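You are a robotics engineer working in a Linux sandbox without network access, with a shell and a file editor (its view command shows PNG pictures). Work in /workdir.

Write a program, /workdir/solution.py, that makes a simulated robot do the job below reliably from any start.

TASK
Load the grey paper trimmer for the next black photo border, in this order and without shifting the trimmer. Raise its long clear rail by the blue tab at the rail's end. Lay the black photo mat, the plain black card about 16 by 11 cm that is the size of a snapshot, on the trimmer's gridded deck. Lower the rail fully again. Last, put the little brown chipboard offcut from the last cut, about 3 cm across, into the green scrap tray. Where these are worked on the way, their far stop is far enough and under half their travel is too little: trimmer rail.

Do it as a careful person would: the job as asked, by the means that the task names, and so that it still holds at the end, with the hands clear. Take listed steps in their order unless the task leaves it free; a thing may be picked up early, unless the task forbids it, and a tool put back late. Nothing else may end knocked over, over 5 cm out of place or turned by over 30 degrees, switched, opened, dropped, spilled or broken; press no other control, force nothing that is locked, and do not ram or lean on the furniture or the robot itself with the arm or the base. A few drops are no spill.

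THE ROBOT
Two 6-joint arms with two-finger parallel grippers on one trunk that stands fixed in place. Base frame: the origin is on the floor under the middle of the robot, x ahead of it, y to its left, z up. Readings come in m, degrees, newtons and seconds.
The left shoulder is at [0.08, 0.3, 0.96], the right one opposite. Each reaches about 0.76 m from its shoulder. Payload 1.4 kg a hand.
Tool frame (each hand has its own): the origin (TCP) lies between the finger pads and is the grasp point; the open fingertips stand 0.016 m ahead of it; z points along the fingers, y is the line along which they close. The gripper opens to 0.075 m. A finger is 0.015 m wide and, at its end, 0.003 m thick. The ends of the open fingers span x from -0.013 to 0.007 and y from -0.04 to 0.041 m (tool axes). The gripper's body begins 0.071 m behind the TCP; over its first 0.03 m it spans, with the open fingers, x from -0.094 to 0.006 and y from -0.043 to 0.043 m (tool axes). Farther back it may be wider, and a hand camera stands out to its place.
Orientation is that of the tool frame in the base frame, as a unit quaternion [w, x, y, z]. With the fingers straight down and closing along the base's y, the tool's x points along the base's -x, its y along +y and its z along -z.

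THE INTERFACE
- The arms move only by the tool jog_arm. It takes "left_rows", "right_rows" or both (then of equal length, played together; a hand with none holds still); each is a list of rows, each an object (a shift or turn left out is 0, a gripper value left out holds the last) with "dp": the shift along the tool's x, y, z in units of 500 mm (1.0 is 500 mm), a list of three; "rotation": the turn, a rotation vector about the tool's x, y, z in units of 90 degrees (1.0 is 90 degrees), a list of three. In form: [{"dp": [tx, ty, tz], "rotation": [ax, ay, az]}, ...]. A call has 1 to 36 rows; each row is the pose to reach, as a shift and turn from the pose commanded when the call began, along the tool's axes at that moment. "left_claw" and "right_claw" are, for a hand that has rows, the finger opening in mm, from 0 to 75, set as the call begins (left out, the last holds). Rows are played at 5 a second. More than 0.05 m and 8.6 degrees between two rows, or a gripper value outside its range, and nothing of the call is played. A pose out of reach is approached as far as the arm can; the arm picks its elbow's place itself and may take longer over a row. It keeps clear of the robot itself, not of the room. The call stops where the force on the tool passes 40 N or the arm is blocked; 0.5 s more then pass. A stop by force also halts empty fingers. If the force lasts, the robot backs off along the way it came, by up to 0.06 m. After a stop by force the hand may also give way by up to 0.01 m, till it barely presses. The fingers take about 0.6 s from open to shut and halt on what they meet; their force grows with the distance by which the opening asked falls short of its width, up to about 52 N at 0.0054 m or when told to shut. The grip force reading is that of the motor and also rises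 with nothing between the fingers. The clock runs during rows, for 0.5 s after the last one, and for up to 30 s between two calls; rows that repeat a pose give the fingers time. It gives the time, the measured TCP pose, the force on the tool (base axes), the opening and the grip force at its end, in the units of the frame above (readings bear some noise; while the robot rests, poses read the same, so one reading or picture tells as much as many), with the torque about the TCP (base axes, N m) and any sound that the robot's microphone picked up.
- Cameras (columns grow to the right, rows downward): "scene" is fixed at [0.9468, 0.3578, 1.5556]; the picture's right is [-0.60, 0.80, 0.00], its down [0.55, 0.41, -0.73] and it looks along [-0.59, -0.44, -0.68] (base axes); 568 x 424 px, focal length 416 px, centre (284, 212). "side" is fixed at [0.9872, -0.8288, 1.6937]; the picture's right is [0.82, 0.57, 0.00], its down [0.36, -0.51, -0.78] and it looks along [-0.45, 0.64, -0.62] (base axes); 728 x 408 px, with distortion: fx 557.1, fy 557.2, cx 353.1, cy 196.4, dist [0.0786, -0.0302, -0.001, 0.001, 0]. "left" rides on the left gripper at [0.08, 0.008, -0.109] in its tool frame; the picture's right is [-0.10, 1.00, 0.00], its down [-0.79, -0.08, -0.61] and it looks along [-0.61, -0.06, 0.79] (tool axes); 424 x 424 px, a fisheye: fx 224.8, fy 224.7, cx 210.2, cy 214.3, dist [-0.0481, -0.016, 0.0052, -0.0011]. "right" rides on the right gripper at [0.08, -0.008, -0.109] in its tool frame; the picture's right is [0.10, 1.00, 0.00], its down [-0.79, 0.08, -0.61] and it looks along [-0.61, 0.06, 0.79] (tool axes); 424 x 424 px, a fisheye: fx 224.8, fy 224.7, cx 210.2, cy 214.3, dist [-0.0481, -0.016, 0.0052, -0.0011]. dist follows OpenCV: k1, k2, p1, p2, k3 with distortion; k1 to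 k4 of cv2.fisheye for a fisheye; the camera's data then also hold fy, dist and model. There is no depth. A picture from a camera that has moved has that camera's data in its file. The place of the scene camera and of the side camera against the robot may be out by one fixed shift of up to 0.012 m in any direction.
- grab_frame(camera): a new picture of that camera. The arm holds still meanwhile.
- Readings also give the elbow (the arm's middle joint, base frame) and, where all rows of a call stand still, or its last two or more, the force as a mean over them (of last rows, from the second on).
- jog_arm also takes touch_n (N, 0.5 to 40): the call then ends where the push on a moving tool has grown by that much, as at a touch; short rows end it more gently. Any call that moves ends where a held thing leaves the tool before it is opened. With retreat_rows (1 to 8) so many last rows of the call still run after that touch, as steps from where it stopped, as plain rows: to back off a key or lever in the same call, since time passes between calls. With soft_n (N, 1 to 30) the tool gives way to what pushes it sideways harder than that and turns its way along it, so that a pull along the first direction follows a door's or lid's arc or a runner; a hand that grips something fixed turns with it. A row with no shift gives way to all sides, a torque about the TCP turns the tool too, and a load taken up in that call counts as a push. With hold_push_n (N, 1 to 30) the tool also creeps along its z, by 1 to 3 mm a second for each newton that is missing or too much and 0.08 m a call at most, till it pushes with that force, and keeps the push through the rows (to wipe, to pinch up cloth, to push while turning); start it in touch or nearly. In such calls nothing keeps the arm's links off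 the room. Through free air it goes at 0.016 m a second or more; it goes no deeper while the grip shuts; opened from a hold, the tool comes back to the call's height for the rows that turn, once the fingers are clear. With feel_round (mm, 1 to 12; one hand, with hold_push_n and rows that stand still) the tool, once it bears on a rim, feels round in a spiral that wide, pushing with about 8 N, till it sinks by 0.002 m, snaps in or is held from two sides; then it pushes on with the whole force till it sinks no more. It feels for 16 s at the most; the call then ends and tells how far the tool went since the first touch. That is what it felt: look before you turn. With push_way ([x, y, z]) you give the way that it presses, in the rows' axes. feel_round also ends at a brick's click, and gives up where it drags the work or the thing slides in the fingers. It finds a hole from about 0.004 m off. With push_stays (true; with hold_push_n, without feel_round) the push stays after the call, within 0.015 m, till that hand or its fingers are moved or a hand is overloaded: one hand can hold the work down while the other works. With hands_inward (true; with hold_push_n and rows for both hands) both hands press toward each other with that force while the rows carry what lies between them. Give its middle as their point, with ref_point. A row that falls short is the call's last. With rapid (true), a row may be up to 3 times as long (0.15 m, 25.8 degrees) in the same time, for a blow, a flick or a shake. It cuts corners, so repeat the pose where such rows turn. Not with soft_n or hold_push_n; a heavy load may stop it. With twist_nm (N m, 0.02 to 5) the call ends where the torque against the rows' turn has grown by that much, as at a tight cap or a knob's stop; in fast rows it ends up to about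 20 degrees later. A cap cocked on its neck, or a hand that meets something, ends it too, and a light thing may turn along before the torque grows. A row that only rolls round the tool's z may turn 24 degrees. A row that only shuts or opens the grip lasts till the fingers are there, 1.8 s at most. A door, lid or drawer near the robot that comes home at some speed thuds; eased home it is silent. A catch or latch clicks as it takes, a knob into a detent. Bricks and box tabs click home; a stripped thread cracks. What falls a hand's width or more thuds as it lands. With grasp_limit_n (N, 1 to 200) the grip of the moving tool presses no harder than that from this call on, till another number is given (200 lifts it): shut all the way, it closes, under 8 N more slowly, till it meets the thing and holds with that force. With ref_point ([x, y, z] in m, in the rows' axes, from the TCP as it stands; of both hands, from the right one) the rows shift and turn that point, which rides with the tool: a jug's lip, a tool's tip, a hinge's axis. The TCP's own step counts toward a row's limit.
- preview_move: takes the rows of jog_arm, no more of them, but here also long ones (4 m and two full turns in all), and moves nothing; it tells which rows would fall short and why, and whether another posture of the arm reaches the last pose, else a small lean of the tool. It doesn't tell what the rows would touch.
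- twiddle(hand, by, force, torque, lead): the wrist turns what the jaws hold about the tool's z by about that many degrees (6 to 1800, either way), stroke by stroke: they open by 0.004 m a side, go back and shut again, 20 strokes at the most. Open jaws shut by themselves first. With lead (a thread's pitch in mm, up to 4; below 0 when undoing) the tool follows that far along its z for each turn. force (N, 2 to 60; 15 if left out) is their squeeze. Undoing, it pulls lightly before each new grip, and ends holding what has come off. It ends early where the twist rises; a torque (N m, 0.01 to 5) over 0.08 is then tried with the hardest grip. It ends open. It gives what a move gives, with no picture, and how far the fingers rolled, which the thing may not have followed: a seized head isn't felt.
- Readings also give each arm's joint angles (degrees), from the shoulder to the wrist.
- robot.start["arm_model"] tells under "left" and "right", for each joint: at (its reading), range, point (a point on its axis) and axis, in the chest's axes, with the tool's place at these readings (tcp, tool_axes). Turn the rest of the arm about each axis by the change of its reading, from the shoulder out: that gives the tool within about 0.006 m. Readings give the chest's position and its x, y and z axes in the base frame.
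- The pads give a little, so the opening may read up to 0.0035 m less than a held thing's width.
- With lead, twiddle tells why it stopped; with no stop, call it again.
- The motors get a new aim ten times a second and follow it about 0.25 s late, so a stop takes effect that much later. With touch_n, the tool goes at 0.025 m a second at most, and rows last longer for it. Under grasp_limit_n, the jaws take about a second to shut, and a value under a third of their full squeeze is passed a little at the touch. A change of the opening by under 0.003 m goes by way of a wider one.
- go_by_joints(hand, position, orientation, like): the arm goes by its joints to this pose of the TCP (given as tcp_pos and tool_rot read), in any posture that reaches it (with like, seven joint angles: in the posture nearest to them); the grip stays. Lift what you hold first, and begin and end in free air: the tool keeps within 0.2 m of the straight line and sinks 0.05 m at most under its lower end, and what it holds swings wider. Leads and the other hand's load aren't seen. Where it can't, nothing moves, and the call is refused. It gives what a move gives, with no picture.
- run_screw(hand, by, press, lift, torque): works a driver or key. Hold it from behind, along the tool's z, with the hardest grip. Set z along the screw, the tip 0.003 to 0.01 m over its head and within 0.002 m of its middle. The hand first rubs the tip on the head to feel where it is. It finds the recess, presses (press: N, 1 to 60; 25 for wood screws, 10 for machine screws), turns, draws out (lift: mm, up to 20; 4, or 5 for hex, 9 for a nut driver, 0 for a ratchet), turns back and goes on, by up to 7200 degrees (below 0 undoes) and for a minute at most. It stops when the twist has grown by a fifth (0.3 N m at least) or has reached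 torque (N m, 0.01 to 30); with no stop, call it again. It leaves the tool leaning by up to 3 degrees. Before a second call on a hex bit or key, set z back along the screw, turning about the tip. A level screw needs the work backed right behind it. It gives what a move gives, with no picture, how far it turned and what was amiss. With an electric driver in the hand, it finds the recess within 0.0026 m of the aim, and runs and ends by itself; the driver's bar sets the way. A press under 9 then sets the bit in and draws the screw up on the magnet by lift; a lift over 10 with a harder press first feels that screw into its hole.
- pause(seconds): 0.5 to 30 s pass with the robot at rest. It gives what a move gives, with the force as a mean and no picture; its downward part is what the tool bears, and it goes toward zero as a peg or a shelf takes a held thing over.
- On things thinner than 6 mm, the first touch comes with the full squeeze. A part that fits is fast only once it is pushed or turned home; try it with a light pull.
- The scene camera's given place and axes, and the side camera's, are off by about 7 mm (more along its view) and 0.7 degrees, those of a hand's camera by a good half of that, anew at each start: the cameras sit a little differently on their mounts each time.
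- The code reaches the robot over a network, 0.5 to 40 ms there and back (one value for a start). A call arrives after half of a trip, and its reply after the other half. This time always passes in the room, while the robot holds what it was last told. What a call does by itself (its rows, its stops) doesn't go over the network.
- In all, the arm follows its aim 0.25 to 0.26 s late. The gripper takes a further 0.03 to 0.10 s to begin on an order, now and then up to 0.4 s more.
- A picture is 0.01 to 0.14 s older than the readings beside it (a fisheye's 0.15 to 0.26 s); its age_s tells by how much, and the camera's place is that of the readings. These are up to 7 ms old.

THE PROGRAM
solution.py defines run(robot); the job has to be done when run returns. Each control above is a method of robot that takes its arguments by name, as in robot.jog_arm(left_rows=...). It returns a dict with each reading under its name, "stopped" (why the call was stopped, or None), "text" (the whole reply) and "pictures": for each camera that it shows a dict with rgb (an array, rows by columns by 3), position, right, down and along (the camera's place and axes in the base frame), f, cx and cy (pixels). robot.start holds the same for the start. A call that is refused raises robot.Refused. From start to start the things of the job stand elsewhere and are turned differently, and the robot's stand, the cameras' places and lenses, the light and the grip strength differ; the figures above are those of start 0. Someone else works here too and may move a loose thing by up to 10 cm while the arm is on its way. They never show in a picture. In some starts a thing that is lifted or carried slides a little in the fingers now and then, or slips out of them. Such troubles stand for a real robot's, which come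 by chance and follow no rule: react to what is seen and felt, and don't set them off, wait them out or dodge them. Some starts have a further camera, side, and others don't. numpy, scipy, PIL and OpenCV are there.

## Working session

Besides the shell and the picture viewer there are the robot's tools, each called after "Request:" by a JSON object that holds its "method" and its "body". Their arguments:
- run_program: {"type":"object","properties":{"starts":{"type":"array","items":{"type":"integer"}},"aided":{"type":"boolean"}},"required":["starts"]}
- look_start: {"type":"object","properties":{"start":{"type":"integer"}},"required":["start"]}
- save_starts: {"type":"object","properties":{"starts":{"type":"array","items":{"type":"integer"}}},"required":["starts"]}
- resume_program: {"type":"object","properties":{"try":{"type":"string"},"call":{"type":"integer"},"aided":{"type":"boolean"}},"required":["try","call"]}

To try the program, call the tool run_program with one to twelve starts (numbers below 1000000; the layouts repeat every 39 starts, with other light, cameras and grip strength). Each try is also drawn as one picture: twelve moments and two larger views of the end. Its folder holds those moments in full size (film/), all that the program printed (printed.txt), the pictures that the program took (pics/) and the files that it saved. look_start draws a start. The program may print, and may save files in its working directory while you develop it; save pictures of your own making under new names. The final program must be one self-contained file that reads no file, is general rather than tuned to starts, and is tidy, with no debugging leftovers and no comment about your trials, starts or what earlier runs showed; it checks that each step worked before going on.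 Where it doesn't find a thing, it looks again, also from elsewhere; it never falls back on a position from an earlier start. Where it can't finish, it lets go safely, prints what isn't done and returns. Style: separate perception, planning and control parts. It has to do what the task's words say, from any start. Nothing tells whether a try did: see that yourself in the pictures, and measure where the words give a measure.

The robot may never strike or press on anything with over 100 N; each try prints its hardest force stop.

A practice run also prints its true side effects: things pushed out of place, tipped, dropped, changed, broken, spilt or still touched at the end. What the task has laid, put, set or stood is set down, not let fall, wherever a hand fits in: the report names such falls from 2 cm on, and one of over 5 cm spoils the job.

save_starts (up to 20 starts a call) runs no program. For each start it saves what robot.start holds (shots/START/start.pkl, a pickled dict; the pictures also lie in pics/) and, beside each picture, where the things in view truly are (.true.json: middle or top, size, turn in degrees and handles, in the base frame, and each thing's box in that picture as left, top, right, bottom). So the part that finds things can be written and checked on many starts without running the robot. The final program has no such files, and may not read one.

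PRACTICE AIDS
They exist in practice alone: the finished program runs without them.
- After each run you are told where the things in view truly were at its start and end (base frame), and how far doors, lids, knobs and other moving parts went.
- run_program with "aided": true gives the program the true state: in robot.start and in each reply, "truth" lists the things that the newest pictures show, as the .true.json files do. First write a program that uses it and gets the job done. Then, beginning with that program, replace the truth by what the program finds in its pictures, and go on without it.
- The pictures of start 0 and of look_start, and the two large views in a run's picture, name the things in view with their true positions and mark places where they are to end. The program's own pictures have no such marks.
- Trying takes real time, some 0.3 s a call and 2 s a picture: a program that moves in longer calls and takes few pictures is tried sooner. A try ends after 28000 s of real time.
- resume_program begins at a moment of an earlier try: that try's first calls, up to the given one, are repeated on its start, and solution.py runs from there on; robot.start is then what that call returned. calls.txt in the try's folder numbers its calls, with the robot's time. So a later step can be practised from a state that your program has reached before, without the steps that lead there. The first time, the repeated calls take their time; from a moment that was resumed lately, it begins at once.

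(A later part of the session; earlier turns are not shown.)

View /workdir/tmp/a.png

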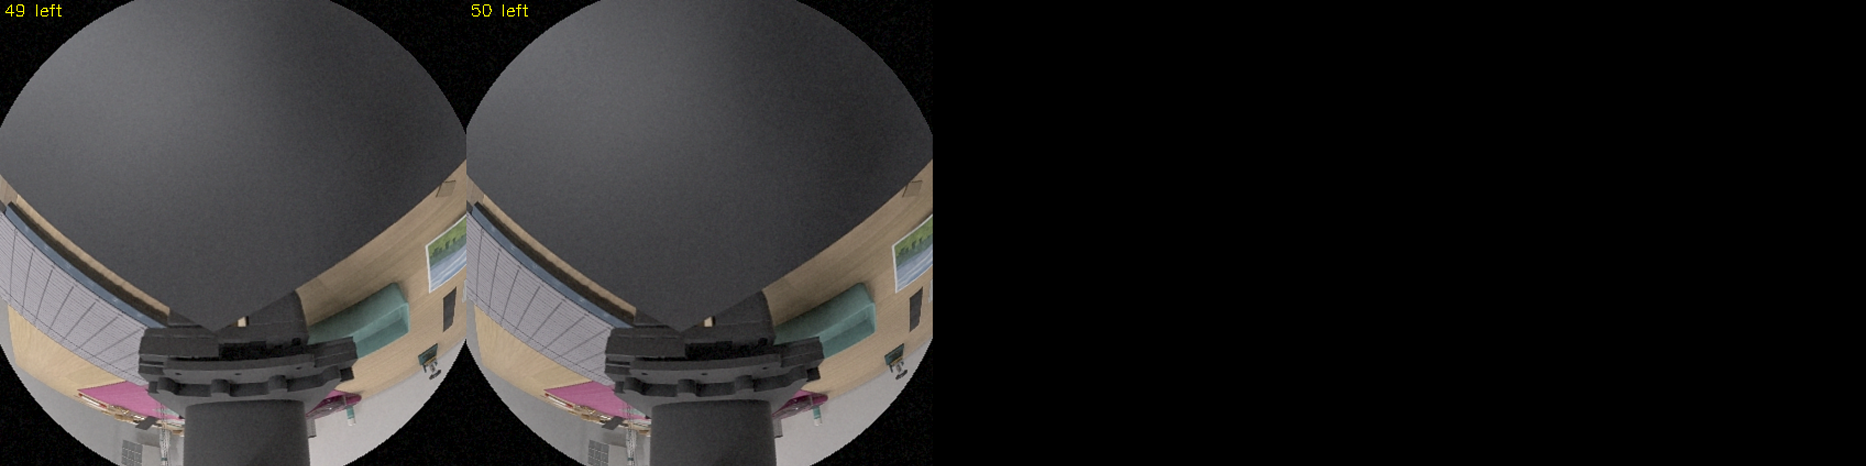

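```bash
cd /workdir && wc -l src/*.py && cat src/e_job.py
```

```text
  201 src/a_geometry.py
  628 src/b_perception.py
  468 src/c_planning.py
  110 src/d_control.py
  411 src/e_job.py
 1818 total


# ======================================================================================
# Job
# ======================================================================================

LANDMARKS = ("trimmer", "mat", "edge", "fingers")


def required(result, complaint):
    if not result:
        raise Setback(complaint)
    return result


class Worker:
    """The robot at the table: its arms, its cameras and what it knows."""

    def __init__(self, robot):
        self.robot, self.world = robot, World(robot.start)
        self.arms = {side: Arm(robot, side, self.world.kinematics[side]) for side in SIDES}
        self.arm, self.idle_arm = self.arms["left"], self.arms["right"]
        self.fixed_cameras = [name for name in robot.start["pictures"] if name not in SIDES]
        self.troubles = (Setback, robot.Refused)
        self.foot = FINGERTIP  # the lowest point of what is held, in the tool frame

    def planner(self):
        return Planner(self.world, self.arm.side, self.idle_arm.state)

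    def follow(self, path, speed, **options):
        required(self.arm.follow(path, speed, **options), "a move was cut short")

    def travel(self, q):
        """Go to a posture through free air."""
        path = self.planner().transit(self.arm.aim, q, self.arm.opening)
        self.follow(required(path, "the arm finds no free way"), 0.2)
        if not self.arm.in_step:
            with contextlib.suppress(self.robot.Refused):
                self.arm.swing_to(q)

    def trace(self, goals, speed=0.06, **options):
        """Move along straight lines through the goals."""
        postures = self.planner().along(goals, self.arm.aim, tolerance=3 * TOLERANCE)
        required(postures, "a move is out of reach")
        self.follow([posture.q for posture in postures], speed, **options)

    def approach(self, start, goal):
        """Move to a goal accurately: stop on the way, and make up for the miss found there.
        Gives the goal as it was amended."""
        halt = start.towards(goal, 0.6)
        self.trace([start, halt], 0.03)
        meant = self.planner().tool(self.arm.aim)
        miss = self.world.tool(self.arm.state)(goal.spot) - meant(goal.spot)
        goal = goal.amended(-0.8 * miss.clip(-0.005, 0.005))
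        self.trace([halt, goal], 0.02)
        return goal

    def back_off(self):
        """Set down whatever is held, let go, and draw the hand back into free air."""
        def here(spot):
            tool = self.world.tool(self.arm.state)
            return Goal(tool(spot), tool.R, self.arm.opening, spot, (3, 3, 3), 0.003)

        def go(goal):
            self.arm.follow([self.planner().solve(goal, self.arm.aim, tether=1).q], 0.04)

        with contextlib.suppress(*self.troubles):
            self.arm.rest()
            if self.arm.holding:
                goal = here(self.foot)
                drop = goal.point[2] - self.world.ground(goal.point)[2] - TRAY_FLOOR
                go(goal.shifted(-max(drop, 0) * UP))
            if self.arm.opening > self.arm.commanded_opening:
                self.arm.grip(self.arm.opening + 0.014)
            goal = here(FINGERTIP)
            go(goal.shifted(-0.04 * goal.R[:, 2]))
            go(here(FINGERTIP).shifted(0.03 * UP))

    def picture(self, camera):
        arm = self.arms.get(camera)
        view = View(camera, self.robot.grab_frame(camera=camera)["pictures"][camera],
                    arm and arm.state)
        self.world.place_camera(view)
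        if arm:
            view.hide_own_gripper(self.world.mount(camera))
        for other in self.arms.values():
            if other is not arm:
                hull = arm_hull(self.world, other.side, other.q, other.opening)
                round_fingers = hull.tool([-0.01, 0, -0.03]), 0.055
                view.spheres += [*zip(hull.centres, hull.radii), round_fingers]
        return view

    def overview(self):
        return [self.picture(camera) for camera in self.fixed_cameras]

    def glance(self, names=LANDMARKS):
        """A picture from the hand as it stands, which also refines the estimate."""
        view = self.picture(self.arm.side)
        view.confirmed = self.world.absorb(view, names)
        return view

    def look_at(self, point, distance=0.25, lean=15 * DEG, roll=0.0):
        """Bring the hand camera to a point. Gives its view in a list, empty if out of reach."""
        planner = self.planner()
        posture = planner.posture(look_goal(planner, point, distance, lean, roll))
        if not posture.feasible or not planner.transit(self.arm.aim, posture.q, self.arm.opening):
            return []
        self.travel(posture.q)
        if not self.arm.holding:
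            self.arm.grip(WIDE_OPEN)
        return [self.glance()]

    def viewpoints(self, near):
        """Places to look at, all over the table within reach, beginning near a point."""
        steps = 0.13 * np.array(list(itertools.product(range(-5, 6), range(-5, 6), [0])))
        points = near + np.array(sorted(steps, key=np.linalg.norm)) @ self.world.pose("trimmer").R.T
        points[:, 2] = self.world.table_z
        reach = np.linalg.norm((points - self.arm.kinematics.points[0])[:, :2], axis=1)
        useful = (reach > 0.2) & (reach < 0.75)
        if "edge" in self.world.slots:
            useful &= self.world.pose("edge").local(points)[:, 1] > 0
        return [near, *points[1:][useful[1:]][:14]]


def survey(worker):
    """Find the things, and learn the arm's errors from pictures in varied postures."""
    world, first_views = worker.world, worker.overview()
    for arm in worker.arms.values():
        arm.swing_to(PARKED)
    views = worker.overview()
    locate_trimmer(worker, first_views + views)
    for spot, lean, roll in (([0, 0], 25, 0), ([-0.05, -0.1], 30, -60), ([-0.1, 0.05], 5, 60),
                             ([-0.1, 0.1], 40, 0), ([-0.1, 0], 0, 0)):
        views += worker.look_at(world.pose("trimmer")([*spot, 0]), 0.28, lean * DEG, roll * DEG)
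    find_tray(world, views)
    find_mat(world, views)
    views += locate_mat(worker)
    required(find_table_edge(world, views), "the table's edge was not found")
    find_offcut(world, views[-1:], world.pose("mat").p, 0.2)


def locate_trimmer(worker, views):
    """Find the trimmer in these views, or else by looking over the table from the hand."""
    world, shoulder = worker.world, worker.arm.kinematics.points[0]
    for bearing in np.radians([-30, 0, -60, 30, -30]):
        if find_trimmer(world, views):
            return
        point = np.r_[shoulder[:2], world.table_z] + 0.5 * heading(bearing)
        views = worker.look_at(point, 0.3) + worker.overview()
    raise Setback("the trimmer was not found")


def locate_mat(worker):
    """Measure the mat from close by, searching for it if need be. Gives the view of it."""
    world = worker.world
    for point in worker.viewpoints(world.pose("mat" if "mat" in world.slots else "trimmer").p):
        views = worker.look_at(point, 0.25, 5 * DEG)
        seen = find_mat(world, views)
        if seen and np.linalg.norm(world.pose("mat").p - point) < 0.05:
            return views
        if seen or find_mat(world, views + worker.overview()):
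            for roll in (0, 1, -1):
                views = worker.look_at(world.pose("mat").p, 0.25, 5 * DEG, roll)
                if find_mat(world, views):
                    return views
    raise Setback("the mat was not found")


def locate_tray(worker):
    """Measure the tray from close by, searching for it if need be. Gives the views of it."""
    world = worker.world
    for point in worker.viewpoints((world.tray or world.pose("trimmer")).p):
        views = worker.look_at(point, 0.25, 5 * DEG) + worker.overview()
        if find_tray(world, views):
            if np.linalg.norm(world.tray.p - point) > 0.05:
                views += worker.look_at(world.tray.p, 0.25, 5 * DEG)
                find_tray(world, views)
            return views
    raise Setback("the tray was not found")


def inspect_for_offcut(worker, point):
    """Whether the offcut lies near a point. While that is in doubt, look from more sides."""
    views = []
    for roll in (-0.6, 0.6, 1.5, -1.5):
        views += worker.look_at(point, 0.21, 10 * DEG, roll)
        if len(views) > 1 and find_offcut(worker.world, views, point):
            return True
        if views and offcut_candidates(worker.world, views, point, 0.025)[0][0] < MAYBE_OFFCUT:
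            break
    return False


def locate_offcut(worker):
    """Search the table for the offcut, and check each likely place from close by."""
    world, rejected = worker.world, []
    for point in worker.viewpoints((world.offcut or world.tray).p):
        views = worker.look_at(point, 0.23)
        for likeness, pose in offcut_candidates(world, views, point, 0.22, count=2):
            is_new = all(np.linalg.norm(pose.p - spot) > 0.015 for spot in rejected)
            if likeness > (MAYBE_OFFCUT if is_new else SURELY_OFFCUT):
                if inspect_for_offcut(worker, pose.p):
                    return
                rejected.append(pose.p)
    raise Setback("the offcut was not found")


def locate_rail(worker):
    """Measure the trimmer's place and the rail's angle, looking first where the tab should be."""
    world = worker.world
    world.loosen("trimmer", [0.002, 0.002, 0.01, 0, 0.002])
    views = worker.look_at(world.pose("trimmer")([0, -0.05, 0]), 0.27, 25 * DEG)
    if not any("trimmer" in view.confirmed for view in views):
        views += worker.overview()
        if not any(world.absorb(view, ["trimmer"]) for view in views):
            locate_trimmer(worker, views)
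    for angle in (world.rail_angle, 0, RAIL_TRAVEL, 0.75 * RAIL_TRAVEL):
        trimmer = world.pose("trimmer")
        near_tab = plan_swing(trimmer, angle, RAIL_TRAVEL - angle)[0][0]
        worker.travel(worker.planner().posture(near_tab.shifted(-0.02 * trimmer.R[:, 0])).q)
        found = measure_rail(world, [worker.glance(), *worker.overview()])
        if found is not None:
            world.rail_angle = found.clip(0, RAIL_TRAVEL) if found > 0.8 * DEG else 0.0
            return world.rail_angle
    raise Setback("the rail's tab was not found")


def turn_rail(worker, end):
    world, arm, start = worker.world, worker.arm, worker.world.rail_angle
    way_in = plan_swing(world.pose("trimmer"), start, end)[0]
    worker.travel(worker.planner().posture(way_in[0]).q)
    arm.grip(WIDE_OPEN if start > UPRIGHT else TAB_OPENING)
    worker.trace(way_in[:-1])
    if start < UPRIGHT and "trimmer" not in worker.glance().confirmed:
        unmoved = any(world.absorb(view, ["trimmer"]) for view in worker.overview())
        required(unmoved, "the trimmer has been moved")
    way_in, swing, way_out = plan_swing(world.pose("trimmer"), start, end)
    world.rail_angle = None
    try:
        at_tab = worker.approach(*way_in[-2:])
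        arm.grip(TAB_OPENING)
        worker.trace([at_tab, *swing], 0.05)
        if end > UPRIGHT:
            arm.grip(2 * TAB_OPENING)
        worker.trace([swing[-1], *way_out], 0.05)
    finally:
        world.rail_angle = end


def check_mat_unmoved(worker):
    world, was = worker.world, worker.world.pose("mat")
    if "mat" not in worker.glance().confirmed:
        find_mat(world, [worker.glance(), *worker.overview()])
        required(np.linalg.norm(world.pose("mat").p - was.p) < 0.015, "the mat has been moved")


def slide_mat(worker, slide, press):
    goals = slide.goals
    worker.travel(slide.q)
    check_mat_unmoved(worker)
    worker.arm.grip(0, 10)
    worker.trace([goals[0].shifted(HOVER), goals[0]], 0.04)
    worker.trace(goals[:1], press=press)
    check_mat_unmoved(worker)
    worker.world.expect_mat(slide.target)
    worker.trace(goals, 0.04, press=press)
    worker.trace([goals[-1], goals[-1].shifted(HOVER)], 0.15)


def pinch_mat(worker, pinch):
    arm, (above, before, around) = worker.arm, pinch.way_in
    arm.grip(around.opening)
    worker.travel(pinch.q)
    worker.glance()
    worker.trace([above, before], 0.05)
    worker.glance()
    worker.world.loosen("mat", [0.005, 0.005, 0.05])
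    amendment = worker.approach(before, around).point - around.point
    arm.grip(pinch.stages[0].opening, 30)
    for stage in pinch.stages[1:]:
        # A move ends early when the wedged mat loses touch with a finger, which does no harm.
        with contextlib.suppress(Setback):
            worker.trace([stage.amended(amendment)], **arm.claw(stage.opening, 30))
    arm.rest()
    required(arm.holding, "the fingers missed the mat")
    required(arm.opening < 0.004, "the fingers caught more than the mat")


def carry_mat(worker, held):
    arm = worker.arm
    worker.foot = far_side(held)
    carry = required(plan_carry(worker.planner(), arm.aim, held), "the deck is out of reach")
    worker.follow(carry.path, 0.06)
    required(arm.holding, "the mat slipped out of the fingers")
    worker.world.expect_mat(carry.target)
    touching = worker.approach(carry.over, carry.release[0])
    arm.grip(RELEASE_OPENING)
    worker.trace([touching, *carry.release[1:]], 0.05)


def mat_lies_on_deck(worker):
    locate_mat(worker)
    mat = worker.world.pose("trimmer").inverse() @ worker.world.pose("mat")
    return outside(mat(centred_rectangle(MAT_SIZE)), DECK_X, (DECK_Y[0], 0.125)).max() < 0.002


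def advance_mat(worker):
    """Do the next thing that brings the mat nearer to its place on the deck."""
    planner = worker.planner()
    if slide := plan_slide_on_deck(planner):
        slide_mat(worker, slide, 1.5)
    elif pinch := plan_pinch(planner, worker.world.pose("mat")):
        pinch_mat(worker, pinch)
        carry_mat(worker, pinch.held)
    else:
        slide = required(plan_slide_to_edge(planner), "the mat cannot be slid to the table's edge")
        slide_mat(worker, slide, 2.5)


def offcut_lies_in_tray(worker):
    return find_offcut_in_tray(worker.world, locate_tray(worker))


def hover_over_offcut(worker):
    """Bring the hand over the offcut until the picture agrees with the plan. Gives the plan."""
    world = worker.world
    for _ in range(3):
        was = world.offcut
        pick = required(plan_pick(worker.planner()), "the offcut is out of reach")
        worker.travel(pick.q)
        if not find_offcut(world, [worker.glance()], was.p, least=MAYBE_OFFCUT):
            break
        if (np.linalg.norm(world.offcut.p - was.p) < 0.005
                and abs(wrapped(world.offcut.yaw - was.yaw, np.pi)) < 12 * DEG):
            return pick
    raise Setback("the offcut has been moved")


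def pick_offcut(worker):
    world, arm = worker.world, worker.arm
    locate_offcut(worker)
    pick = hover_over_offcut(worker)
    arm.grip(pick.goal.opening)
    goal = pick.goal._replace(point=world.offcut.p)
    goal = worker.approach(goal.shifted(HOVER), goal)
    worker.trace([goal], press=1.5)
    worker.foot = FINGERTIP
    arm.grip(0, 5)
    required(arm.holding, "the fingers missed the offcut")
    worker.trace([goal, pick.goal.shifted(HOVER)], 0.05)
    required(arm.holding, "the offcut slipped out of the fingers")


def bin_offcut(worker):
    world, arm = worker.world, worker.arm
    pick_offcut(worker)
    for _ in range(3):
        was = world.tray
        drop = plan_drop(worker.planner(), arm.aim)
        here, above, down = required(drop, "the tray is out of reach")
        worker.trace([here, above])
        if not find_tray(world, [worker.glance(), *worker.overview()]):
            locate_tray(worker)
        elif np.linalg.norm(world.tray.p - was.p) < 0.012:
            worker.trace([above, down], 0.03)
            required(arm.holding, "the offcut slipped out of the fingers")
            arm.grip(arm.opening + 0.01)
            worker.trace([down, above], 0.05)
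            return
    raise Setback("the tray has been moved")


Step = namedtuple("Step", "name is_done act tries")

STEPS = (
    Step("find the things", lambda worker: "edge" in worker.world.slots, survey, 3),
    Step("raise the rail", lambda worker: locate_rail(worker) > RAIL_TRAVEL - 6 * DEG,
         lambda worker: turn_rail(worker, RAIL_TRAVEL), 4),
    Step("lay the mat on the deck", mat_lies_on_deck, advance_mat, 12),
    Step("lower the rail", lambda worker: locate_rail(worker) == 0,
         lambda worker: turn_rail(worker, 0.0), 4),
    Step("put the offcut into the tray", offcut_lies_in_tray, bin_offcut, 8),
)


def accomplish(worker, step):
    """Look and act in turn until the pictures show that the step is done."""
    trouble = Setback("it did not succeed")
    for tries_left in range(step.tries, -1, -1):
        try:
            if step.is_done(worker):
                return
            if tries_left:
                step.act(worker)
        except worker.troubles as error:
            trouble = error
            worker.back_off()
    raise trouble


def run(robot):
    worker = Worker(robot)
    for number, step in enumerate(STEPS):
        try:
            accomplish(worker, step)
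        except worker.troubles as error:
            print(f"Could not {step.name}: {error}.")
            print("Not done:", "; ".join(undone.name for undone in STEPS[number:]))
            break
    with contextlib.suppress(*worker.troubles):
        worker.travel(PARKED)
```

```bash
cd /workdir && cat src/b_perception.py
```

```text
# ======================================================================================
# Perception
# ======================================================================================

# Points of an outline: where they lie, which way the outline runs there, which way is
# out, the change of colour on the way out, and whether it is a thin line or a border.
Edges = namedtuple("Edges", "points along outward colour thin")

# What the readings say of an arm: its joints, the side on which each joint's slack
# lies, and the finger opening.
ArmState = namedtuple("ArmState", "side q slack opening")

BRIGHTER, DARKER, LESS_BLUE = (0.45, 0.35, 0.2), (-0.45, -0.35, -0.2), (1.0, 0.0, -1.0)

# Degrees of likeness to the offcut, which are contrasts along its outline.
MAYBE_OFFCUT, SURELY_OFFCUT = 0.031, 0.043


def edge(a, b, outward, colour, thin=False, spacing=0.005):
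    a, b = np.array(a, float), np.array(b, float)
    n = max(3, int(np.linalg.norm(b - a) / spacing))
    rows = [np.tile(value, (n, 1)) for value in (unit(b - a), unit(outward), colour)]
    return Edges(np.linspace(a, b, n + 2)[1:-1], *rows, np.full(n, thin))


def joined(parts):
    return Edges(*map(np.concatenate, zip(*parts)))


def picked(edges, keep):
    return Edges(*(field[keep] for field in edges))


def outline(corners, colours):
    """The sides of an anticlockwise polygon, with one change of colour for each."""
    sides = zip(corners, np.roll(corners, -1, 0), colours)
    return joined([edge(a, b, cross(b - a, UP), colour) for a, b, colour in sides])


def deck_edges():
    colours = [(0, -0.3, -0.7), (0.3, 0, -1), (0, -1, 0), DARKER]
    return joined([outline(rectangle(DECK_X, DECK_Y), colours),
                   outline(rectangle(LABEL_X, LABEL_Y), [BRIGHTER] * 4)])


def tab_edges():
    return outline(rectangle(TAB_X, TAB_Y, TAB_Z[1]), [LESS_BLUE] * 4)


def grid_edges():
    return joined([edge([-0.09, y, 0], [0.045, y, 0], [0, 1, 0], BRIGHTER, True, 0.012)
                   for y in INCH_LINES_Y])


def mat_edges():
    edges = outline(centred_rectangle(MAT_SIZE), [BRIGHTER] * 4)
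    edges.points[:, 2] = 0.0003 + MAT_BOW * (1 - (2 * edges.points[:, 0] / MAT_SIZE[0]) ** 2)
    return edges


def finger_edges(opening):
    """The fingers' outer contours as the hand camera sees them."""
    profile = np.array([[4.0, 15], [5.5, 6.3], [7.6, -5.2], [10.8, -15.5], [16.8, -30]]) / 1000
    parts = []
    for side in (-1, 1):
        points = [[0.004, FINGERTIP[1] + side * (opening / 2 + t), z] for t, z in profile]
        parts += [edge(a, b, [0, side, 0], BRIGHTER, spacing=0.002)
                  for a, b in zip(points, points[1:])]
    return joined(parts)


def sample(image, pixels, interpolation=cv2.INTER_LINEAR):
    """The image's values at a two-dimensional array of pixel positions."""
    pixels = np.nan_to_num(pixels).clip(-9, 9999).astype(np.float32)
    return cv2.remap(image, pixels[..., 0], pixels[..., 1], interpolation)


def chroma(rgb):
    return -np.diff(np.log(rgb), axis=-1)


class View:
    """One picture, with its lens, its camera's pose and the state of the arm."""

    def __init__(self, name, picture, arm_state):
        self.name, self.arm = name, arm_state
        axes = np.column_stack([picture["right"], picture["down"], picture["along"]])
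        self.stated = Pose(picture["position"], Rotation.from_matrix(axes).as_matrix())
        self.pose = self.stated
        self.focal = np.array([picture["f"], picture.get("fy", picture["f"])])
        self.centre = np.array([picture["cx"], picture["cy"]]) - 0.5
        self.fisheye = picture.get("model") == "fisheye"
        self.dist = np.r_[picture.get("dist", []), np.zeros(5)]
        self.on_hand = name in SIDES
        self.spheres, self.confirmed = [], []
        self.free = np.zeros(picture["rgb"].shape[:2], np.uint8)
        self.free[3:-3, 3:-3] = 1
        if self.fisheye:
            rows, columns = np.indices(self.free.shape)
            radius = np.hypot(columns - self.centre[0], rows - self.centre[1])
            self.free[radius > self.focal[0]] = 0
        rgb = picture["rgb"].astype(np.float32) + 1
        self.rgb = rgb / np.float32(np.percentile(rgb[self.free > 0].mean(-1), 75))
        self.tones = cv2.GaussianBlur(np.sqrt(0.45 * self.rgb + 0.01), (0, 0), 0.8)
        hues = chroma(self.rgb[(self.free > 0) & (self.rgb[..., 0] > 0.5)])
        warmth = hues.sum(1) * (hues[:, 1] > 0)
        self.wood = np.median(hues[warmth >= 0.6 * np.percentile(warmth, 90)], axis=0)

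    def unlike_wood(self, rgb):
        """How far colours are from that of the wood, which is also the chipboard's."""
        return np.linalg.norm(chroma(rgb) - self.wood, axis=-1) + (rgb[..., 0] < 0.3)

    def pixels(self, points):
        """Where points given in the camera's frame appear."""
        k, xy, depth = self.dist, points[..., :2], points[..., 2:]
        if self.fisheye:
            r = np.linalg.norm(xy, axis=-1, keepdims=True) + 1e-12
            a = np.arctan2(r, depth)
            xy = xy / r * a * np.polyval([k[3], k[2], k[1], k[0], 1], np.minimum(a * a, 2))
        else:
            xy = (xy / np.maximum(depth, 1e-3)).clip(-3, 3)
            r2 = np.minimum((xy * xy).sum(-1, keepdims=True), 1)
            tangential = np.array([k[3], k[2]])
            xy = (xy * (np.polyval([k[4], k[1], k[0], 1], r2) + 2 * (xy @ tangential)[..., None])
                  + r2 * tangential)
        return xy * self.focal + self.centre

    def project(self, points):
        return self.pixels(self.pose.local(points))

    def hide_own_gripper(self, mount):
        half = self.arm.opening / 2
        finger = np.array([[0.005, half - 0.001, 0.018], [0.005, half + 0.005, 0.018],
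                           [0.009, half + 0.028, -0.06], [-0.02, half + 0.043, -0.06],
                           [-0.04, half + 0.035, -0.07], [-0.045, half - 0.007, -0.06]])
        cover = np.zeros_like(self.free)
        for side in (-1, 1):
            corners = self.pixels(mount.local(finger * [1, side, 1])).astype(np.int32)
            cv2.fillConvexPoly(cover, cv2.convexHull(corners), 1)
        left, top = (self.centre + self.focal * [-0.46, 0.34]).astype(int)
        cover[top:, left:left + int(self.focal[0])] = 1
        self.free[cv2.dilate(cover, np.ones((9, 9), np.uint8)) > 0] = 0

    def sees(self, points):
        """Which points of a two-dimensional array are in view and not behind the robot."""
        seen = sample(self.free, self.project(points), cv2.INTER_NEAREST) > 0
        eye = self.pose.p
        rays = points - eye + 1e-9
        first, second = (BEAM_LOW - 0.003 - eye) / rays, (BEAM_HIGH + 0.003 - eye) / rays
        enters, leaves = np.minimum(first, second).max(-1), np.maximum(first, second).min(-1)
        seen &= ~((enters < leaves) & (enters < 1) & (leaves > 0))
        directions = unit(rays)
        for centre, radius in self.spheres:
            offset = centre - eye
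            seen &= offset @ offset - (directions @ offset) ** 2 > radius ** 2
        return seen

    def colours(self, points):
        """The colours at a two-dimensional array of points, and where they can be seen."""
        return sample(self.rgb, self.project(points)).clip(0.01), self.sees(points)


class World:
    """A joint estimate, with its covariance, of the things' places and of the errors in
    the arm's readings and the cameras' mounts. Each picture refines all of it."""

    def __init__(self, start):
        self.kinematics = {side: Kinematics(start, side) for side in SIDES}
        self.mounts = {side: read_pose(start, side).inverse()
                       @ View(side, start["pictures"][side], None).stated for side in SIDES}
        self.x, self.covariance, self.slots = np.zeros(0), np.zeros((0, 0)), {}
        self.rail_angle = 0.0
        self.mat_on_deck = False
        self.tray = self.offcut = None
        for side in SIDES:
            self.declare((side, "offsets"), np.zeros(6), [0.012, 0.02, 0.02, 0.035, 0.03, 0.03])
            self.declare((side, "sag"), np.zeros(6), [1e-5, 0.002, 0.002, 0.01, 0.01, 0.005])
            self.declare((side, "slack"), np.zeros(6), [0.003, 0.001, 0.001, 0.001, 0.002, 0.004])
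            self.declare((side, "base"), np.zeros(6), [0.007] * 3 + [0.015] * 3)
            self.declare((side, "mount"), np.zeros(6), [0.002] * 3 + [0.004] * 3)
        for camera in ("scene", "side"):
            self.declare(camera, np.zeros(6), [0.006] * 3 + [0.007] * 3)
        self.declare("table", [start["chest position"][2] - 0.2], [0.02])

    def declare(self, name, value, sigma):
        """Add an unknown, or forget all that was known of it."""
        if name not in self.slots:
            self.slots[name] = slice(len(self.x), len(self.x) + len(value))
            self.x = np.pad(self.x, (0, len(value)))
            self.covariance = np.pad(self.covariance, (0, len(value)))
        slot = self.slots[name]
        self.x[slot] = value
        self.covariance[slot, :] = self.covariance[:, slot] = 0
        self.loosen(name, sigma)

    def enter(self, name, value, sigma, views):
        """Take a thing in at a guessed place, if one of the views bears the guess out."""
        trial = copy.deepcopy(self)
        trial.declare(name, value, sigma)
        confirmed = any([trial.absorb(view, [name]) for view in views])
        if confirmed:
            self.x, self.covariance, self.slots = trial.x, trial.covariance, trial.slots
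        return confirmed

    def loosen(self, name, sigma):
        self.covariance[self.slots[name], self.slots[name]] += np.diag(np.square(sigma))

    def over_trimmer(self, point):
        return outside(self.pose("trimmer").local(point), BASE_X, BASE_Y) < 0

    def ground(self, point):
        """The point of the table or of the deck that lies under a point."""
        return np.r_[point[:2], self.table_z + DECK_HEIGHT * self.over_trimmer(point)]

    def expect_mat(self, pose):
        self.mat_on_deck = self.over_trimmer(pose.p)
        self.declare("mat", [*pose.p[:2], pose.yaw], [0.006, 0.006, 0.05])

    def value(self, name, x=None):
        return (self.x if x is None else x)[self.slots[name]]

    @property
    def table_z(self):
        return self.value("table")[0]

    def pose(self, name, x=None):
        """Where the trimmer, the mat or the table's edge (y into the table) lies."""
        value, table_z = self.value(name, x), self.value("table", x)[0]
        pose = Pose.flat(*value[:3], table_z)
        if name == "trimmer":
            return pose @ Pose(value[3] * UP, turn([value[4], 0, 0]))
        if name == "mat" and self.mat_on_deck:
            deck = self.pose("trimmer", x)
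            return deck @ Pose.flat(*deck.local(pose.p)[:2], pose.yaw - deck.yaw)
        return pose

    def corrected(self, side, q, slack=0.0, x=None):
        """Where the tool truly is at these joint readings, where they say that it is, and a
        point on each joint's axis."""
        offsets, sag, play, base = (self.value((side, name), x)
                                    for name in ("offsets", "sag", "slack", "base"))
        tool, points, jacobian = self.kinematics[side].chain(q)
        torque = self.kinematics[side].weight_torques(tool, points, jacobian)
        twist = jacobian @ (offsets + torque * sag + slack * play) + base
        twist[:3] += cross(base[3:], tool.p - points[0])
        return tool.nudged(twist), tool, points

    def tool(self, state, x=None):
        return self.corrected(state.side, state.q, state.slack, x)[0]

    def mount(self, side, x=None):
        return self.mounts[side].nudged(self.value((side, "mount"), x))

    def camera(self, view, x=None):
        if not view.on_hand:
            return view.stated.nudged(self.value(view.name, x))
        return self.tool(view.arm, x).nudged(self.value("wobble", x)) @ self.mount(view.name, x)

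    def place_camera(self, view):
        if view.on_hand:
            self.declare("wobble", np.zeros(6), [0.0008] * 3 + [0.003] * 3)
        view.pose = self.camera(view)

    def edges_of(self, name, view):
        if name == "fingers":
            return finger_edges(view.arm.opening)
        if name == "mat":
            edges = mat_edges()
        elif name == "edge":
            edges = edge([-0.3, 0, 0], [0.5, 0, 0], [0, -1, 0], DARKER, spacing=0.008)
        else:
            edges = joined([deck_edges()] + [tab_edges()] * bool(self.rail_angle == 0)
                           + [grid_edges()] * view.on_hand)
        points = self.pose(name)(edges.points)
        keep = view.sees(points[None])[0]
        if name == "edge":
            keep &= np.abs(self.pose("trimmer").local(points)[:, 0]) > 0.14
        if name != "mat" and "mat" in self.slots:
            keep &= (np.abs(self.pose("mat").local(points)[:, :2]) > MAT_SIZE / 2 + 0.01).any(1)
        return picked(edges, keep)

    def fit(self, view, names):
        """The estimate that best explains these things' outlines in the picture, or None."""
        self.place_camera(view)
        bodies = {name: self.edges_of(name, view) for name in names}
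        bodies = {name: edges for name, edges in bodies.items() if len(edges.points) >= 10}
        return OutlineFit(self, view, bodies).best() if bodies else None

    def absorb(self, view, names):
        """Refine the estimate by a picture. Gives the things that were where expected."""
        names = [name for name in names if name in self.slots or name == "fingers"]
        while fit := self.fit(view, names):
            names = list(fit.agreement)
            worst = min(names, key=fit.agreement.get)
            if fit.agreement[worst] > 0.5:
                self.x, self.covariance = fit.x, fit.covariance
                view.pose = self.camera(view)
                return names
            names.remove(worst)
        return []


Fit = namedtuple("Fit", "x covariance score agreement")


class OutlineFit:
    """Moves a World's estimate until the outlines of some things meet a picture's edges."""

    def __init__(self, world, view, bodies):
        self.world, self.view, self.bodies = world, view, bodies
        self.edges = joined(bodies.values())
        self.owner = np.repeat(list(bodies), [len(e.points) for e in bodies.values()])
        self.pixels = self.project(world.x)
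        along = self.project(world.x, "along") - self.pixels
        outward = self.project(world.x, "outward") - self.pixels
        normals = unit(along)[:, ::-1] * [-1, 1]
        across = (normals * outward).sum(1)
        self.normals = normals * np.sign(across)[:, None]
        resolved = np.abs(across) > np.where(self.edges.thin, 0.5, 0.12)
        self.weights = np.linalg.norm(along, axis=1).clip(0.2, 1) * resolved
        steps = [self.project(world.x + 1e-6 * e) - self.pixels for e in np.eye(len(world.x))]
        self.slopes = np.stack(steps, -1) / 1e-6
        self.jacobian = np.einsum("pi,pin->pn", self.normals, self.slopes)

    def project(self, x, millimetre_step=None):
< truncated lines 326-345 >
...variance + 1e-14 * np.eye(len(self.world.x)))
        draws = 1.3 * np.random.default_rng(0).normal(size=(4000, len(root))) @ root.T
        use = np.flatnonzero(~self.edges.thin)[::2]
        pixels = self.pixels[use] + np.tensordot(draws, self.slopes[use], (1, 2))
        blurred, step = cv2.GaussianBlur(self.view.tones, (0, 0), 2), 3 * self.normals[use]
        change = sample(blurred, pixels + step) - sample(blurred, pixels - step)
        scores = (change * self.edges.colour[use]).sum(-1).clip(-0.03, 0.08) @ self.weights[use]
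        return list(self.world.x + draws[np.argsort(-scores)[:count]])

    def offsets(self, x, reach):
        """How far out the picture's edge lies from each point, and whether there is one."""
        steps = np.arange(-reach - 2, reach + 2.01, 0.5)
        pixels = self.project(x)[:, None] + self.normals[:, None] * steps[:, None]
        tone = (sample(self.view.tones, pixels) * self.edges.colour[:, None]).sum(-1)
        border = tone[:, 4:-2] - tone[:, 2:-4]
        line = np.minimum(tone[:, 6:], tone[:, :-6]) - tone[:, 3:-3]
        strength, steps = np.where(self.edges.thin[:, None], 2 * line, border), steps[3:-3]
        peak = np.argmax(strength * np.exp(-0.5 * (steps / reach) ** 2), 1)
        inner = peak.clip(1, len(steps) - 2)
        before, top, after = (strength[np.arange(len(peak)), inner + i] for i in (-1, 0, 1))
        between = (0.5 * (before - after) / (before - 2 * top + after - 1e-9)).clip(-1, 1)
        return steps[inner] + 0.5 * between, (peak == inner) & (top > 0.01)

    def refine(self, x):
        prior, J = np.linalg.inv(self.world.covariance), self.jacobian
        for reach in (8, 5, 3, 2):
            offsets, found = self.offsets(x, reach)
            noise, step = max(reach / 4, 0.6), np.zeros_like(x)
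            for _ in range(4):
                trust = found * self.weights / (1 + ((offsets - J @ step) / noise) ** 2) ** 2
                weighted = J.T * (0.2 * trust / noise ** 2)
                information = weighted @ J + prior
                step = np.linalg.solve(information, weighted @ offsets - prior @ (x - self.world.x))
            x = x + step
        offsets, found = self.offsets(x, 3)
        agrees = self.weights * (found & (np.abs(offsets) < 1.2))
        agreement = {name: agrees[self.owner == name].sum()
                     / (self.weights[self.owner == name].sum() + 1e-9) for name in self.bodies}
        surprise = (x - self.world.x) @ prior @ (x - self.world.x)
        covariance = np.linalg.inv(information)
        return Fit(x, (covariance + covariance.T) / 2, agrees.sum() - 0.3 * surprise, agreement)


class Plan:
    """A square map of a level plane, on which flat shapes are matched."""

    def __init__(self, centre, z, radius, cell):
        ticks = cell * np.arange(-round(radius / cell), round(radius / cell) + 1)
        x, y = np.meshgrid(centre[0] + ticks, centre[1] + ticks)
        self.points, self.cell = np.stack([x, y, np.full_like(x, z)], -1), cell

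    def vote(self, views, test):
        """From 1, where the colour passes the test in all views, to -1; 0 where unseen."""
        total = count = np.zeros(self.points.shape[:2])
        for view in views:
            rgb, seen = view.colours(self.points)
            total, count = total + seen * (2.0 * test(rgb) - 1), count + seen
        return (total / np.maximum(count, 1)).astype(np.float32)

    def stencils(self, size, yaw, rim):
        """Averaging kernels for the inside of a rectangle and for a band round it."""
        half = int((np.hypot(*size) / 2 + 1.5 * rim) / self.cell) + 1
        x, y = np.meshgrid(*[self.cell * np.arange(-half, half + 1)] * 2)
        c, s = np.cos(yaw), np.sin(yaw)
        out = np.maximum(np.abs(c * x + s * y) - size[0] / 2, np.abs(c * y - s * x) - size[1] / 2)
        return [(m / m.sum()).astype(np.float32) for m in (out < 0, (out > 0) & (out < rim))]

    def rectangles(self, votes, size, rim, count=1):
        """The rectangles best filled with votes and free of them round about: (score, pose)."""
        yaws, scores = np.arange(0, 180, 4) * DEG, []
        for yaw in yaws:
            inside, band = self.stencils(size, yaw, rim)
            scores.append(cv2.filter2D(votes, -1, (inside - band) / 2,
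                                       borderType=cv2.BORDER_CONSTANT))
        return self.peaks(np.array(scores), yaws, count, min(size) / 2)

    def peaks(self, scores, yaws, count, apart):
        best, found = scores.max(0), []
        for _ in range(count):
            cell = np.unravel_index(np.argmax(best), best.shape)
            x, y, z = self.points[cell]
            found.append((best[cell], Pose.flat(x, y, yaws[np.argmax(scores[:, *cell])], z)))
            best[np.linalg.norm(self.points - [x, y, z], axis=-1) < apart] = -np.inf
        return found


def is_grid(rgb):
    light = np.log(rgb.mean(-1))
    pattern = cv2.blur(np.abs(light - cv2.blur(light, (3, 3))), (5, 5))
    smooth = cv2.blur(rgb, (3, 3))
    return (smooth.max(-1) < 1.28 * smooth.min(-1)) & (light > -0.7) & (pattern > 0.008)


def is_black(rgb):
    return rgb.max(-1) < 0.42


def is_green(rgb):
    red, green, blue = np.moveaxis(rgb, -1, 0)
    return (green > 1.17 * red) & (blue > 0.7 * green) & (blue < 1.1 * green) & (green > 0.2)


def find_trimmer(world, views):
    """Enter the trimmer into the estimate, if one of the views shows it."""
    plan = Plan([0.4, 0.0], world.table_z + DECK_HEIGHT, 0.75, 0.004)
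    size, sigma = [np.ptp(DECK_X), np.ptp(DECK_Y)], [0.012, 0.012, 0.05, 0.001, 0.015]
    trial, trials = copy.deepcopy(world), []
    for _, guess in plan.rectangles(plan.vote(views, is_grid), size, 0.03, count=2):
        for yaw in (guess.yaw, guess.yaw + np.pi):
            value = [*guess.p[:2], yaw, DECK_HEIGHT, 0.0]
            trial.declare("trimmer", value, sigma)
            fits = [trial.fit(view, ["trimmer"]) for view in views]
            trials.append((sum(fit.score for fit in fits if fit), value))
    return world.enter("trimmer", max(trials)[1], sigma, views)


def find_mat(world, views):
    """Enter the mat into the estimate, if the views show a black card of just its size."""
    trimmer = world.pose("trimmer")
    plan = Plan(trimmer.p, world.table_z + DECK_HEIGHT / 2, 0.55, 0.003)
    for score, guess in plan.rectangles(plan.vote(views, is_black), MAT_SIZE, 0.015, count=3):
        trial = copy.deepcopy(world)
        trial.expect_mat(guess)
        fits = [fit for view in views if score > 0.45 and (fit := trial.fit(view, ["mat"]))]
        if fits and max(fits, key=lambda fit: fit.score).agreement["mat"] > 0.75 or score > 0.8:
            world.expect_mat(guess)
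            for view in views:
                world.absorb(view, ["mat"])
            return True
    return False


def find_table_edge(world, views):
    """Enter the table's edge on the side of the rail's tab into the estimate."""
    trimmer, mat = world.pose("trimmer"), world.pose("mat")
    lengths, depths = np.arange(-0.3, 0.6, 0.01), np.arange(-0.4, 0.03, 0.002)
    grid = np.stack([*np.meshgrid(lengths, depths), np.zeros((len(depths), len(lengths)))], -1)
    trials = []
    for yaw in trimmer.yaw + np.arange(-25, 25.1, 0.5) * DEG:
        frame = Pose.flat(*mat.p[:2], yaw, world.table_z)
        total = count = 0
        for view in views:
            rgb, seen = view.colours(frame(grid))
            wood = (rgb[..., 0] > 1.2 * rgb[..., 2]) & (rgb[..., 1] > rgb[..., 2])
            light, usable = np.log(rgb.mean(-1)), seen[4:] & seen[:-4]
            rise = (light[4:] - light[:-4]).clip(-0.2, 0.2) / 0.2
            total, count = total + (rise * usable * wood[4:]).sum(1), count + usable.sum(1)
        scores = total / (count + 20)
        trials.append((scores.max(), *frame([0, depths[scores.argmax() + 2], 0])[:2], yaw))
    return world.enter("edge", max(trials)[1:], [0.005, 0.005, 0.015], views)


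def find_tray(world, views):
    """Enter the tray where its outline, as each view would see it, is green."""
    plan = Plan(world.pose("trimmer").p, world.table_z + TRAY_HEIGHT / 2, 0.7, 0.004)
    score, guess = plan.rectangles(plan.vote(views, is_green), TRAY_SIZE + 0.01, 0.02)[0]
    if score < 0.5:
        return False
    plan = Plan(guess.p, guess.p[2], 0.15, 0.001)
    votes = [plan.vote([view], is_green) for view in views]
    corners = np.vstack([centred_rectangle(TRAY_SIZE, z) for z in (0, TRAY_HEIGHT)])

    def cover(value):
        box, total = Pose.flat(*value, world.table_z)(corners), 0
        for view, vote in zip(views, votes):
            eye = view.pose.p
            shadow = eye + (box - eye) * ((guess.p[2] - eye[2]) / (box[:, 2:] - eye[2]))
            cells = ((shadow - plan.points[0, 0])[:, :2] / plan.cell).clip(-999, 999)
            hull = cv2.convexHull(np.round(cells * 16).astype(np.int32))
            covered = cv2.fillConvexPoly(np.zeros(vote.shape, np.uint8), hull, 1, shift=4)
            total += vote[covered > 0].sum()
        return total

    value = np.array([*guess.p[:2], guess.yaw])
    for step in (4, 4, 4, 2, 2, 1, 1):
        moves = np.array(list(itertools.product((0, -step, step), repeat=3))) * [0.001, 0.001, DEG]
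        value = max(value + moves, key=cover)
    world.tray = Pose.flat(*value, world.table_z)
    return True


def measure_rail(world, views):
    """The rail's angle at which its tab is bluer than all round it, or None."""
    trimmer, angles = world.pose("trimmer"), np.arange(-1, 103, 0.2) * DEG
    corners = np.vstack([rectangle(TAB_X, TAB_Y, z) for z in TAB_Z])
    tabs = np.array([rail_pose(trimmer, angle)(corners) for angle in angles])
    scores = np.zeros(len(angles))
    for view in views:
        blueness = np.log(view.tones[..., 2] / view.tones[..., 0])
        for i in np.flatnonzero(view.sees(tabs).all(1)):
            hull = cv2.convexHull(view.project(tabs[i]).astype(np.float32))[:, 0]
            sides, middle = np.roll(hull, -1, 0) - hull, hull.mean(0)
            rim = hull + np.linspace(0.1, 0.9, 5)[:, None, None] * sides
            inner = sample(blueness, middle + 0.6 * (rim - middle)).mean(0)
            outer = sample(blueness, rim + 2.5 * unit(sides[:, ::-1] * [1, -1])).mean(0)
            lengths = np.linalg.norm(sides, axis=1)
            scores[i] += (inner - outer).clip(-0.1, 0.08) @ lengths / np.sqrt(lengths.sum())
    best = np.flatnonzero(scores > 0.85 * scores.max())
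    return angles[best[np.abs(best - scores.argmax()) < 15]].mean() if scores.max() > 0.2 else None


def offcut_stencils(cell, yaw):
    """For each side of the offcut, a kernel that gives how much lighter it is outside than
    the shading across the offcut's inside would have it."""
    half = int(0.019 / cell)
    points = np.stack(np.meshgrid(*[cell * np.arange(-half, half + 1)] * 2), -1)
    corners, kernels, inside = OFFCUT_OUTLINE @ turn(yaw * UP)[:2, :2].T, [], True
    for a, b in zip(corners, np.roll(corners, -1, 0)):
        along = (points - (a + b) / 2) @ unit(b - a)
        out = (points - a) @ (unit(b - a)[::-1] * [1, -1])
        length = (0.5 + (0.46 * np.linalg.norm(b - a) - np.abs(along)) / cell).clip(0, 1)
        outer, inner = (length * np.exp(-0.5 * ((out - at) / 0.0007) ** 2)
                        for at in (0.0018, -0.0007))
        kernels.append(outer / outer.sum() - inner / inner.sum())
        inside &= out < -0.0015
    shading = np.zeros_like(points)
    shading[inside] = np.linalg.pinv(points[inside]).T
    return [np.float32(kernel - shading @ np.tensordot(kernel, points)) for kernel in kernels]


def offcut_likeness(plan, view, yaws):
    """How much each place of a plan looks like the offcut, for each of its turns. On the wood,
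    whose colour it shares, all four sides have to show round a plain inside; on
    anything else its colour tells."""
    def mean(image, width):
        return cv2.blur(image.astype(np.float32), (int(width / plan.cell) | 1,) * 2)

    def spread(image, width):
        return np.sqrt(np.abs(mean(image ** 2, width) - mean(image, width) ** 2))

    rgb = view.colours(plan.points)[0]
    brown = view.unlike_wood(mean(rgb, 0.003)) < 0.15
    light = np.log(rgb @ np.float32([0.6, 0.4, 0]))
    doubt = (0.5 * (view.unlike_wood(mean(rgb, 0.009)) - 0.03).clip(0)
             + 0.2 * mean(~brown, 0.025)
             + (spread(light - mean(light, 0.005), 0.007) - 0.015).clip(0)
             + 0.1 * (spread(light, 0.025) - 0.15).clip(0))
    for yaw in yaws:
        kernels = offcut_stencils(plan.cell, yaw)
        sides = 0.15 * np.tanh([cv2.filter2D(light, -1, kernel) / 0.15 for kernel in kernels])
        inside, band = plan.stencils(OFFCUT_SIZE, yaw, 0.012)
        on_wood = 0.3 * sides.min(0) + 0.7 * sides.mean(0) - doubt
        elsewhere = 0.25 * (cv2.filter2D(brown.astype(np.float32), -1, inside - 2 * band) - 0.5)
        yield cv2.dilate(np.maximum(on_wood, elsewhere), np.ones((3, 3), np.uint8))


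def offcut_candidates(world, views, centre, radius, count=1):
    """The places on the table that look most like the offcut: (likeness, pose)."""
    cell, step = (0.001, 10 * DEG) if radius > 0.05 else (0.0005, 3 * DEG)
    plan = Plan(centre, world.ground(centre)[2] + OFFCUT_THICKNESS / 2, radius + 0.012, cell)
    yaws = np.arange(0, np.pi, step)
    on_table = world.pose("edge").local(plan.points)[..., 1] > 0
    total, weights = np.zeros((len(yaws), *on_table.shape), np.float32), 0.1
    for view in views:
        seen, rays = np.float32(view.sees(plan.points) & on_table), view.pose.p - plan.points
        sharpness = (0.045 * rays[..., 2] / np.linalg.norm(rays, axis=-1) ** 3).clip(0, 1)
        whole = cv2.blur(seen, (int(0.025 / cell),) * 2, borderType=cv2.BORDER_CONSTANT) > 0.93
        for layer, likeness in zip(total, offcut_likeness(plan, view, yaws)):
            layer += sharpness * whole * likeness
        weights = weights + sharpness * whole
    return plan.peaks(total / weights, yaws, count, 0.02)


def find_offcut(world, views, near, radius=0.025, least=SURELY_OFFCUT):
    """Enter the offcut, if the views show it near a point."""
    likeness, pose = offcut_candidates(world, views, near, radius)[0]
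    if likeness > least:
        world.offcut = Pose(world.ground(pose.p), pose.R)
    return likeness > least


def find_offcut_in_tray(world, views):
    """Whether a view shows a brown patch of the offcut's size on the tray's floor."""
    plan = Plan(world.tray.p, world.table_z + TRAY_FLOOR, 0.12, 0.001)
    on_floor = outside(world.tray.local(plan.points), *spans(TRAY_SIZE)) < 0.002
    for view in views:
        rgb, seen = view.colours(plan.points)
        brown = seen & (view.unlike_wood(cv2.blur(rgb, (3, 3))) < 0.23)
        count, patches = cv2.connectedComponents(np.uint8(brown))
        for patch in (patches == label for label in range(1, count)):
            area = patch.sum() * plan.cell ** 2
            if 0.35 < area / OFFCUT_SIZE.prod() < 2 and on_floor[patch].all():
                return True
    return False
```

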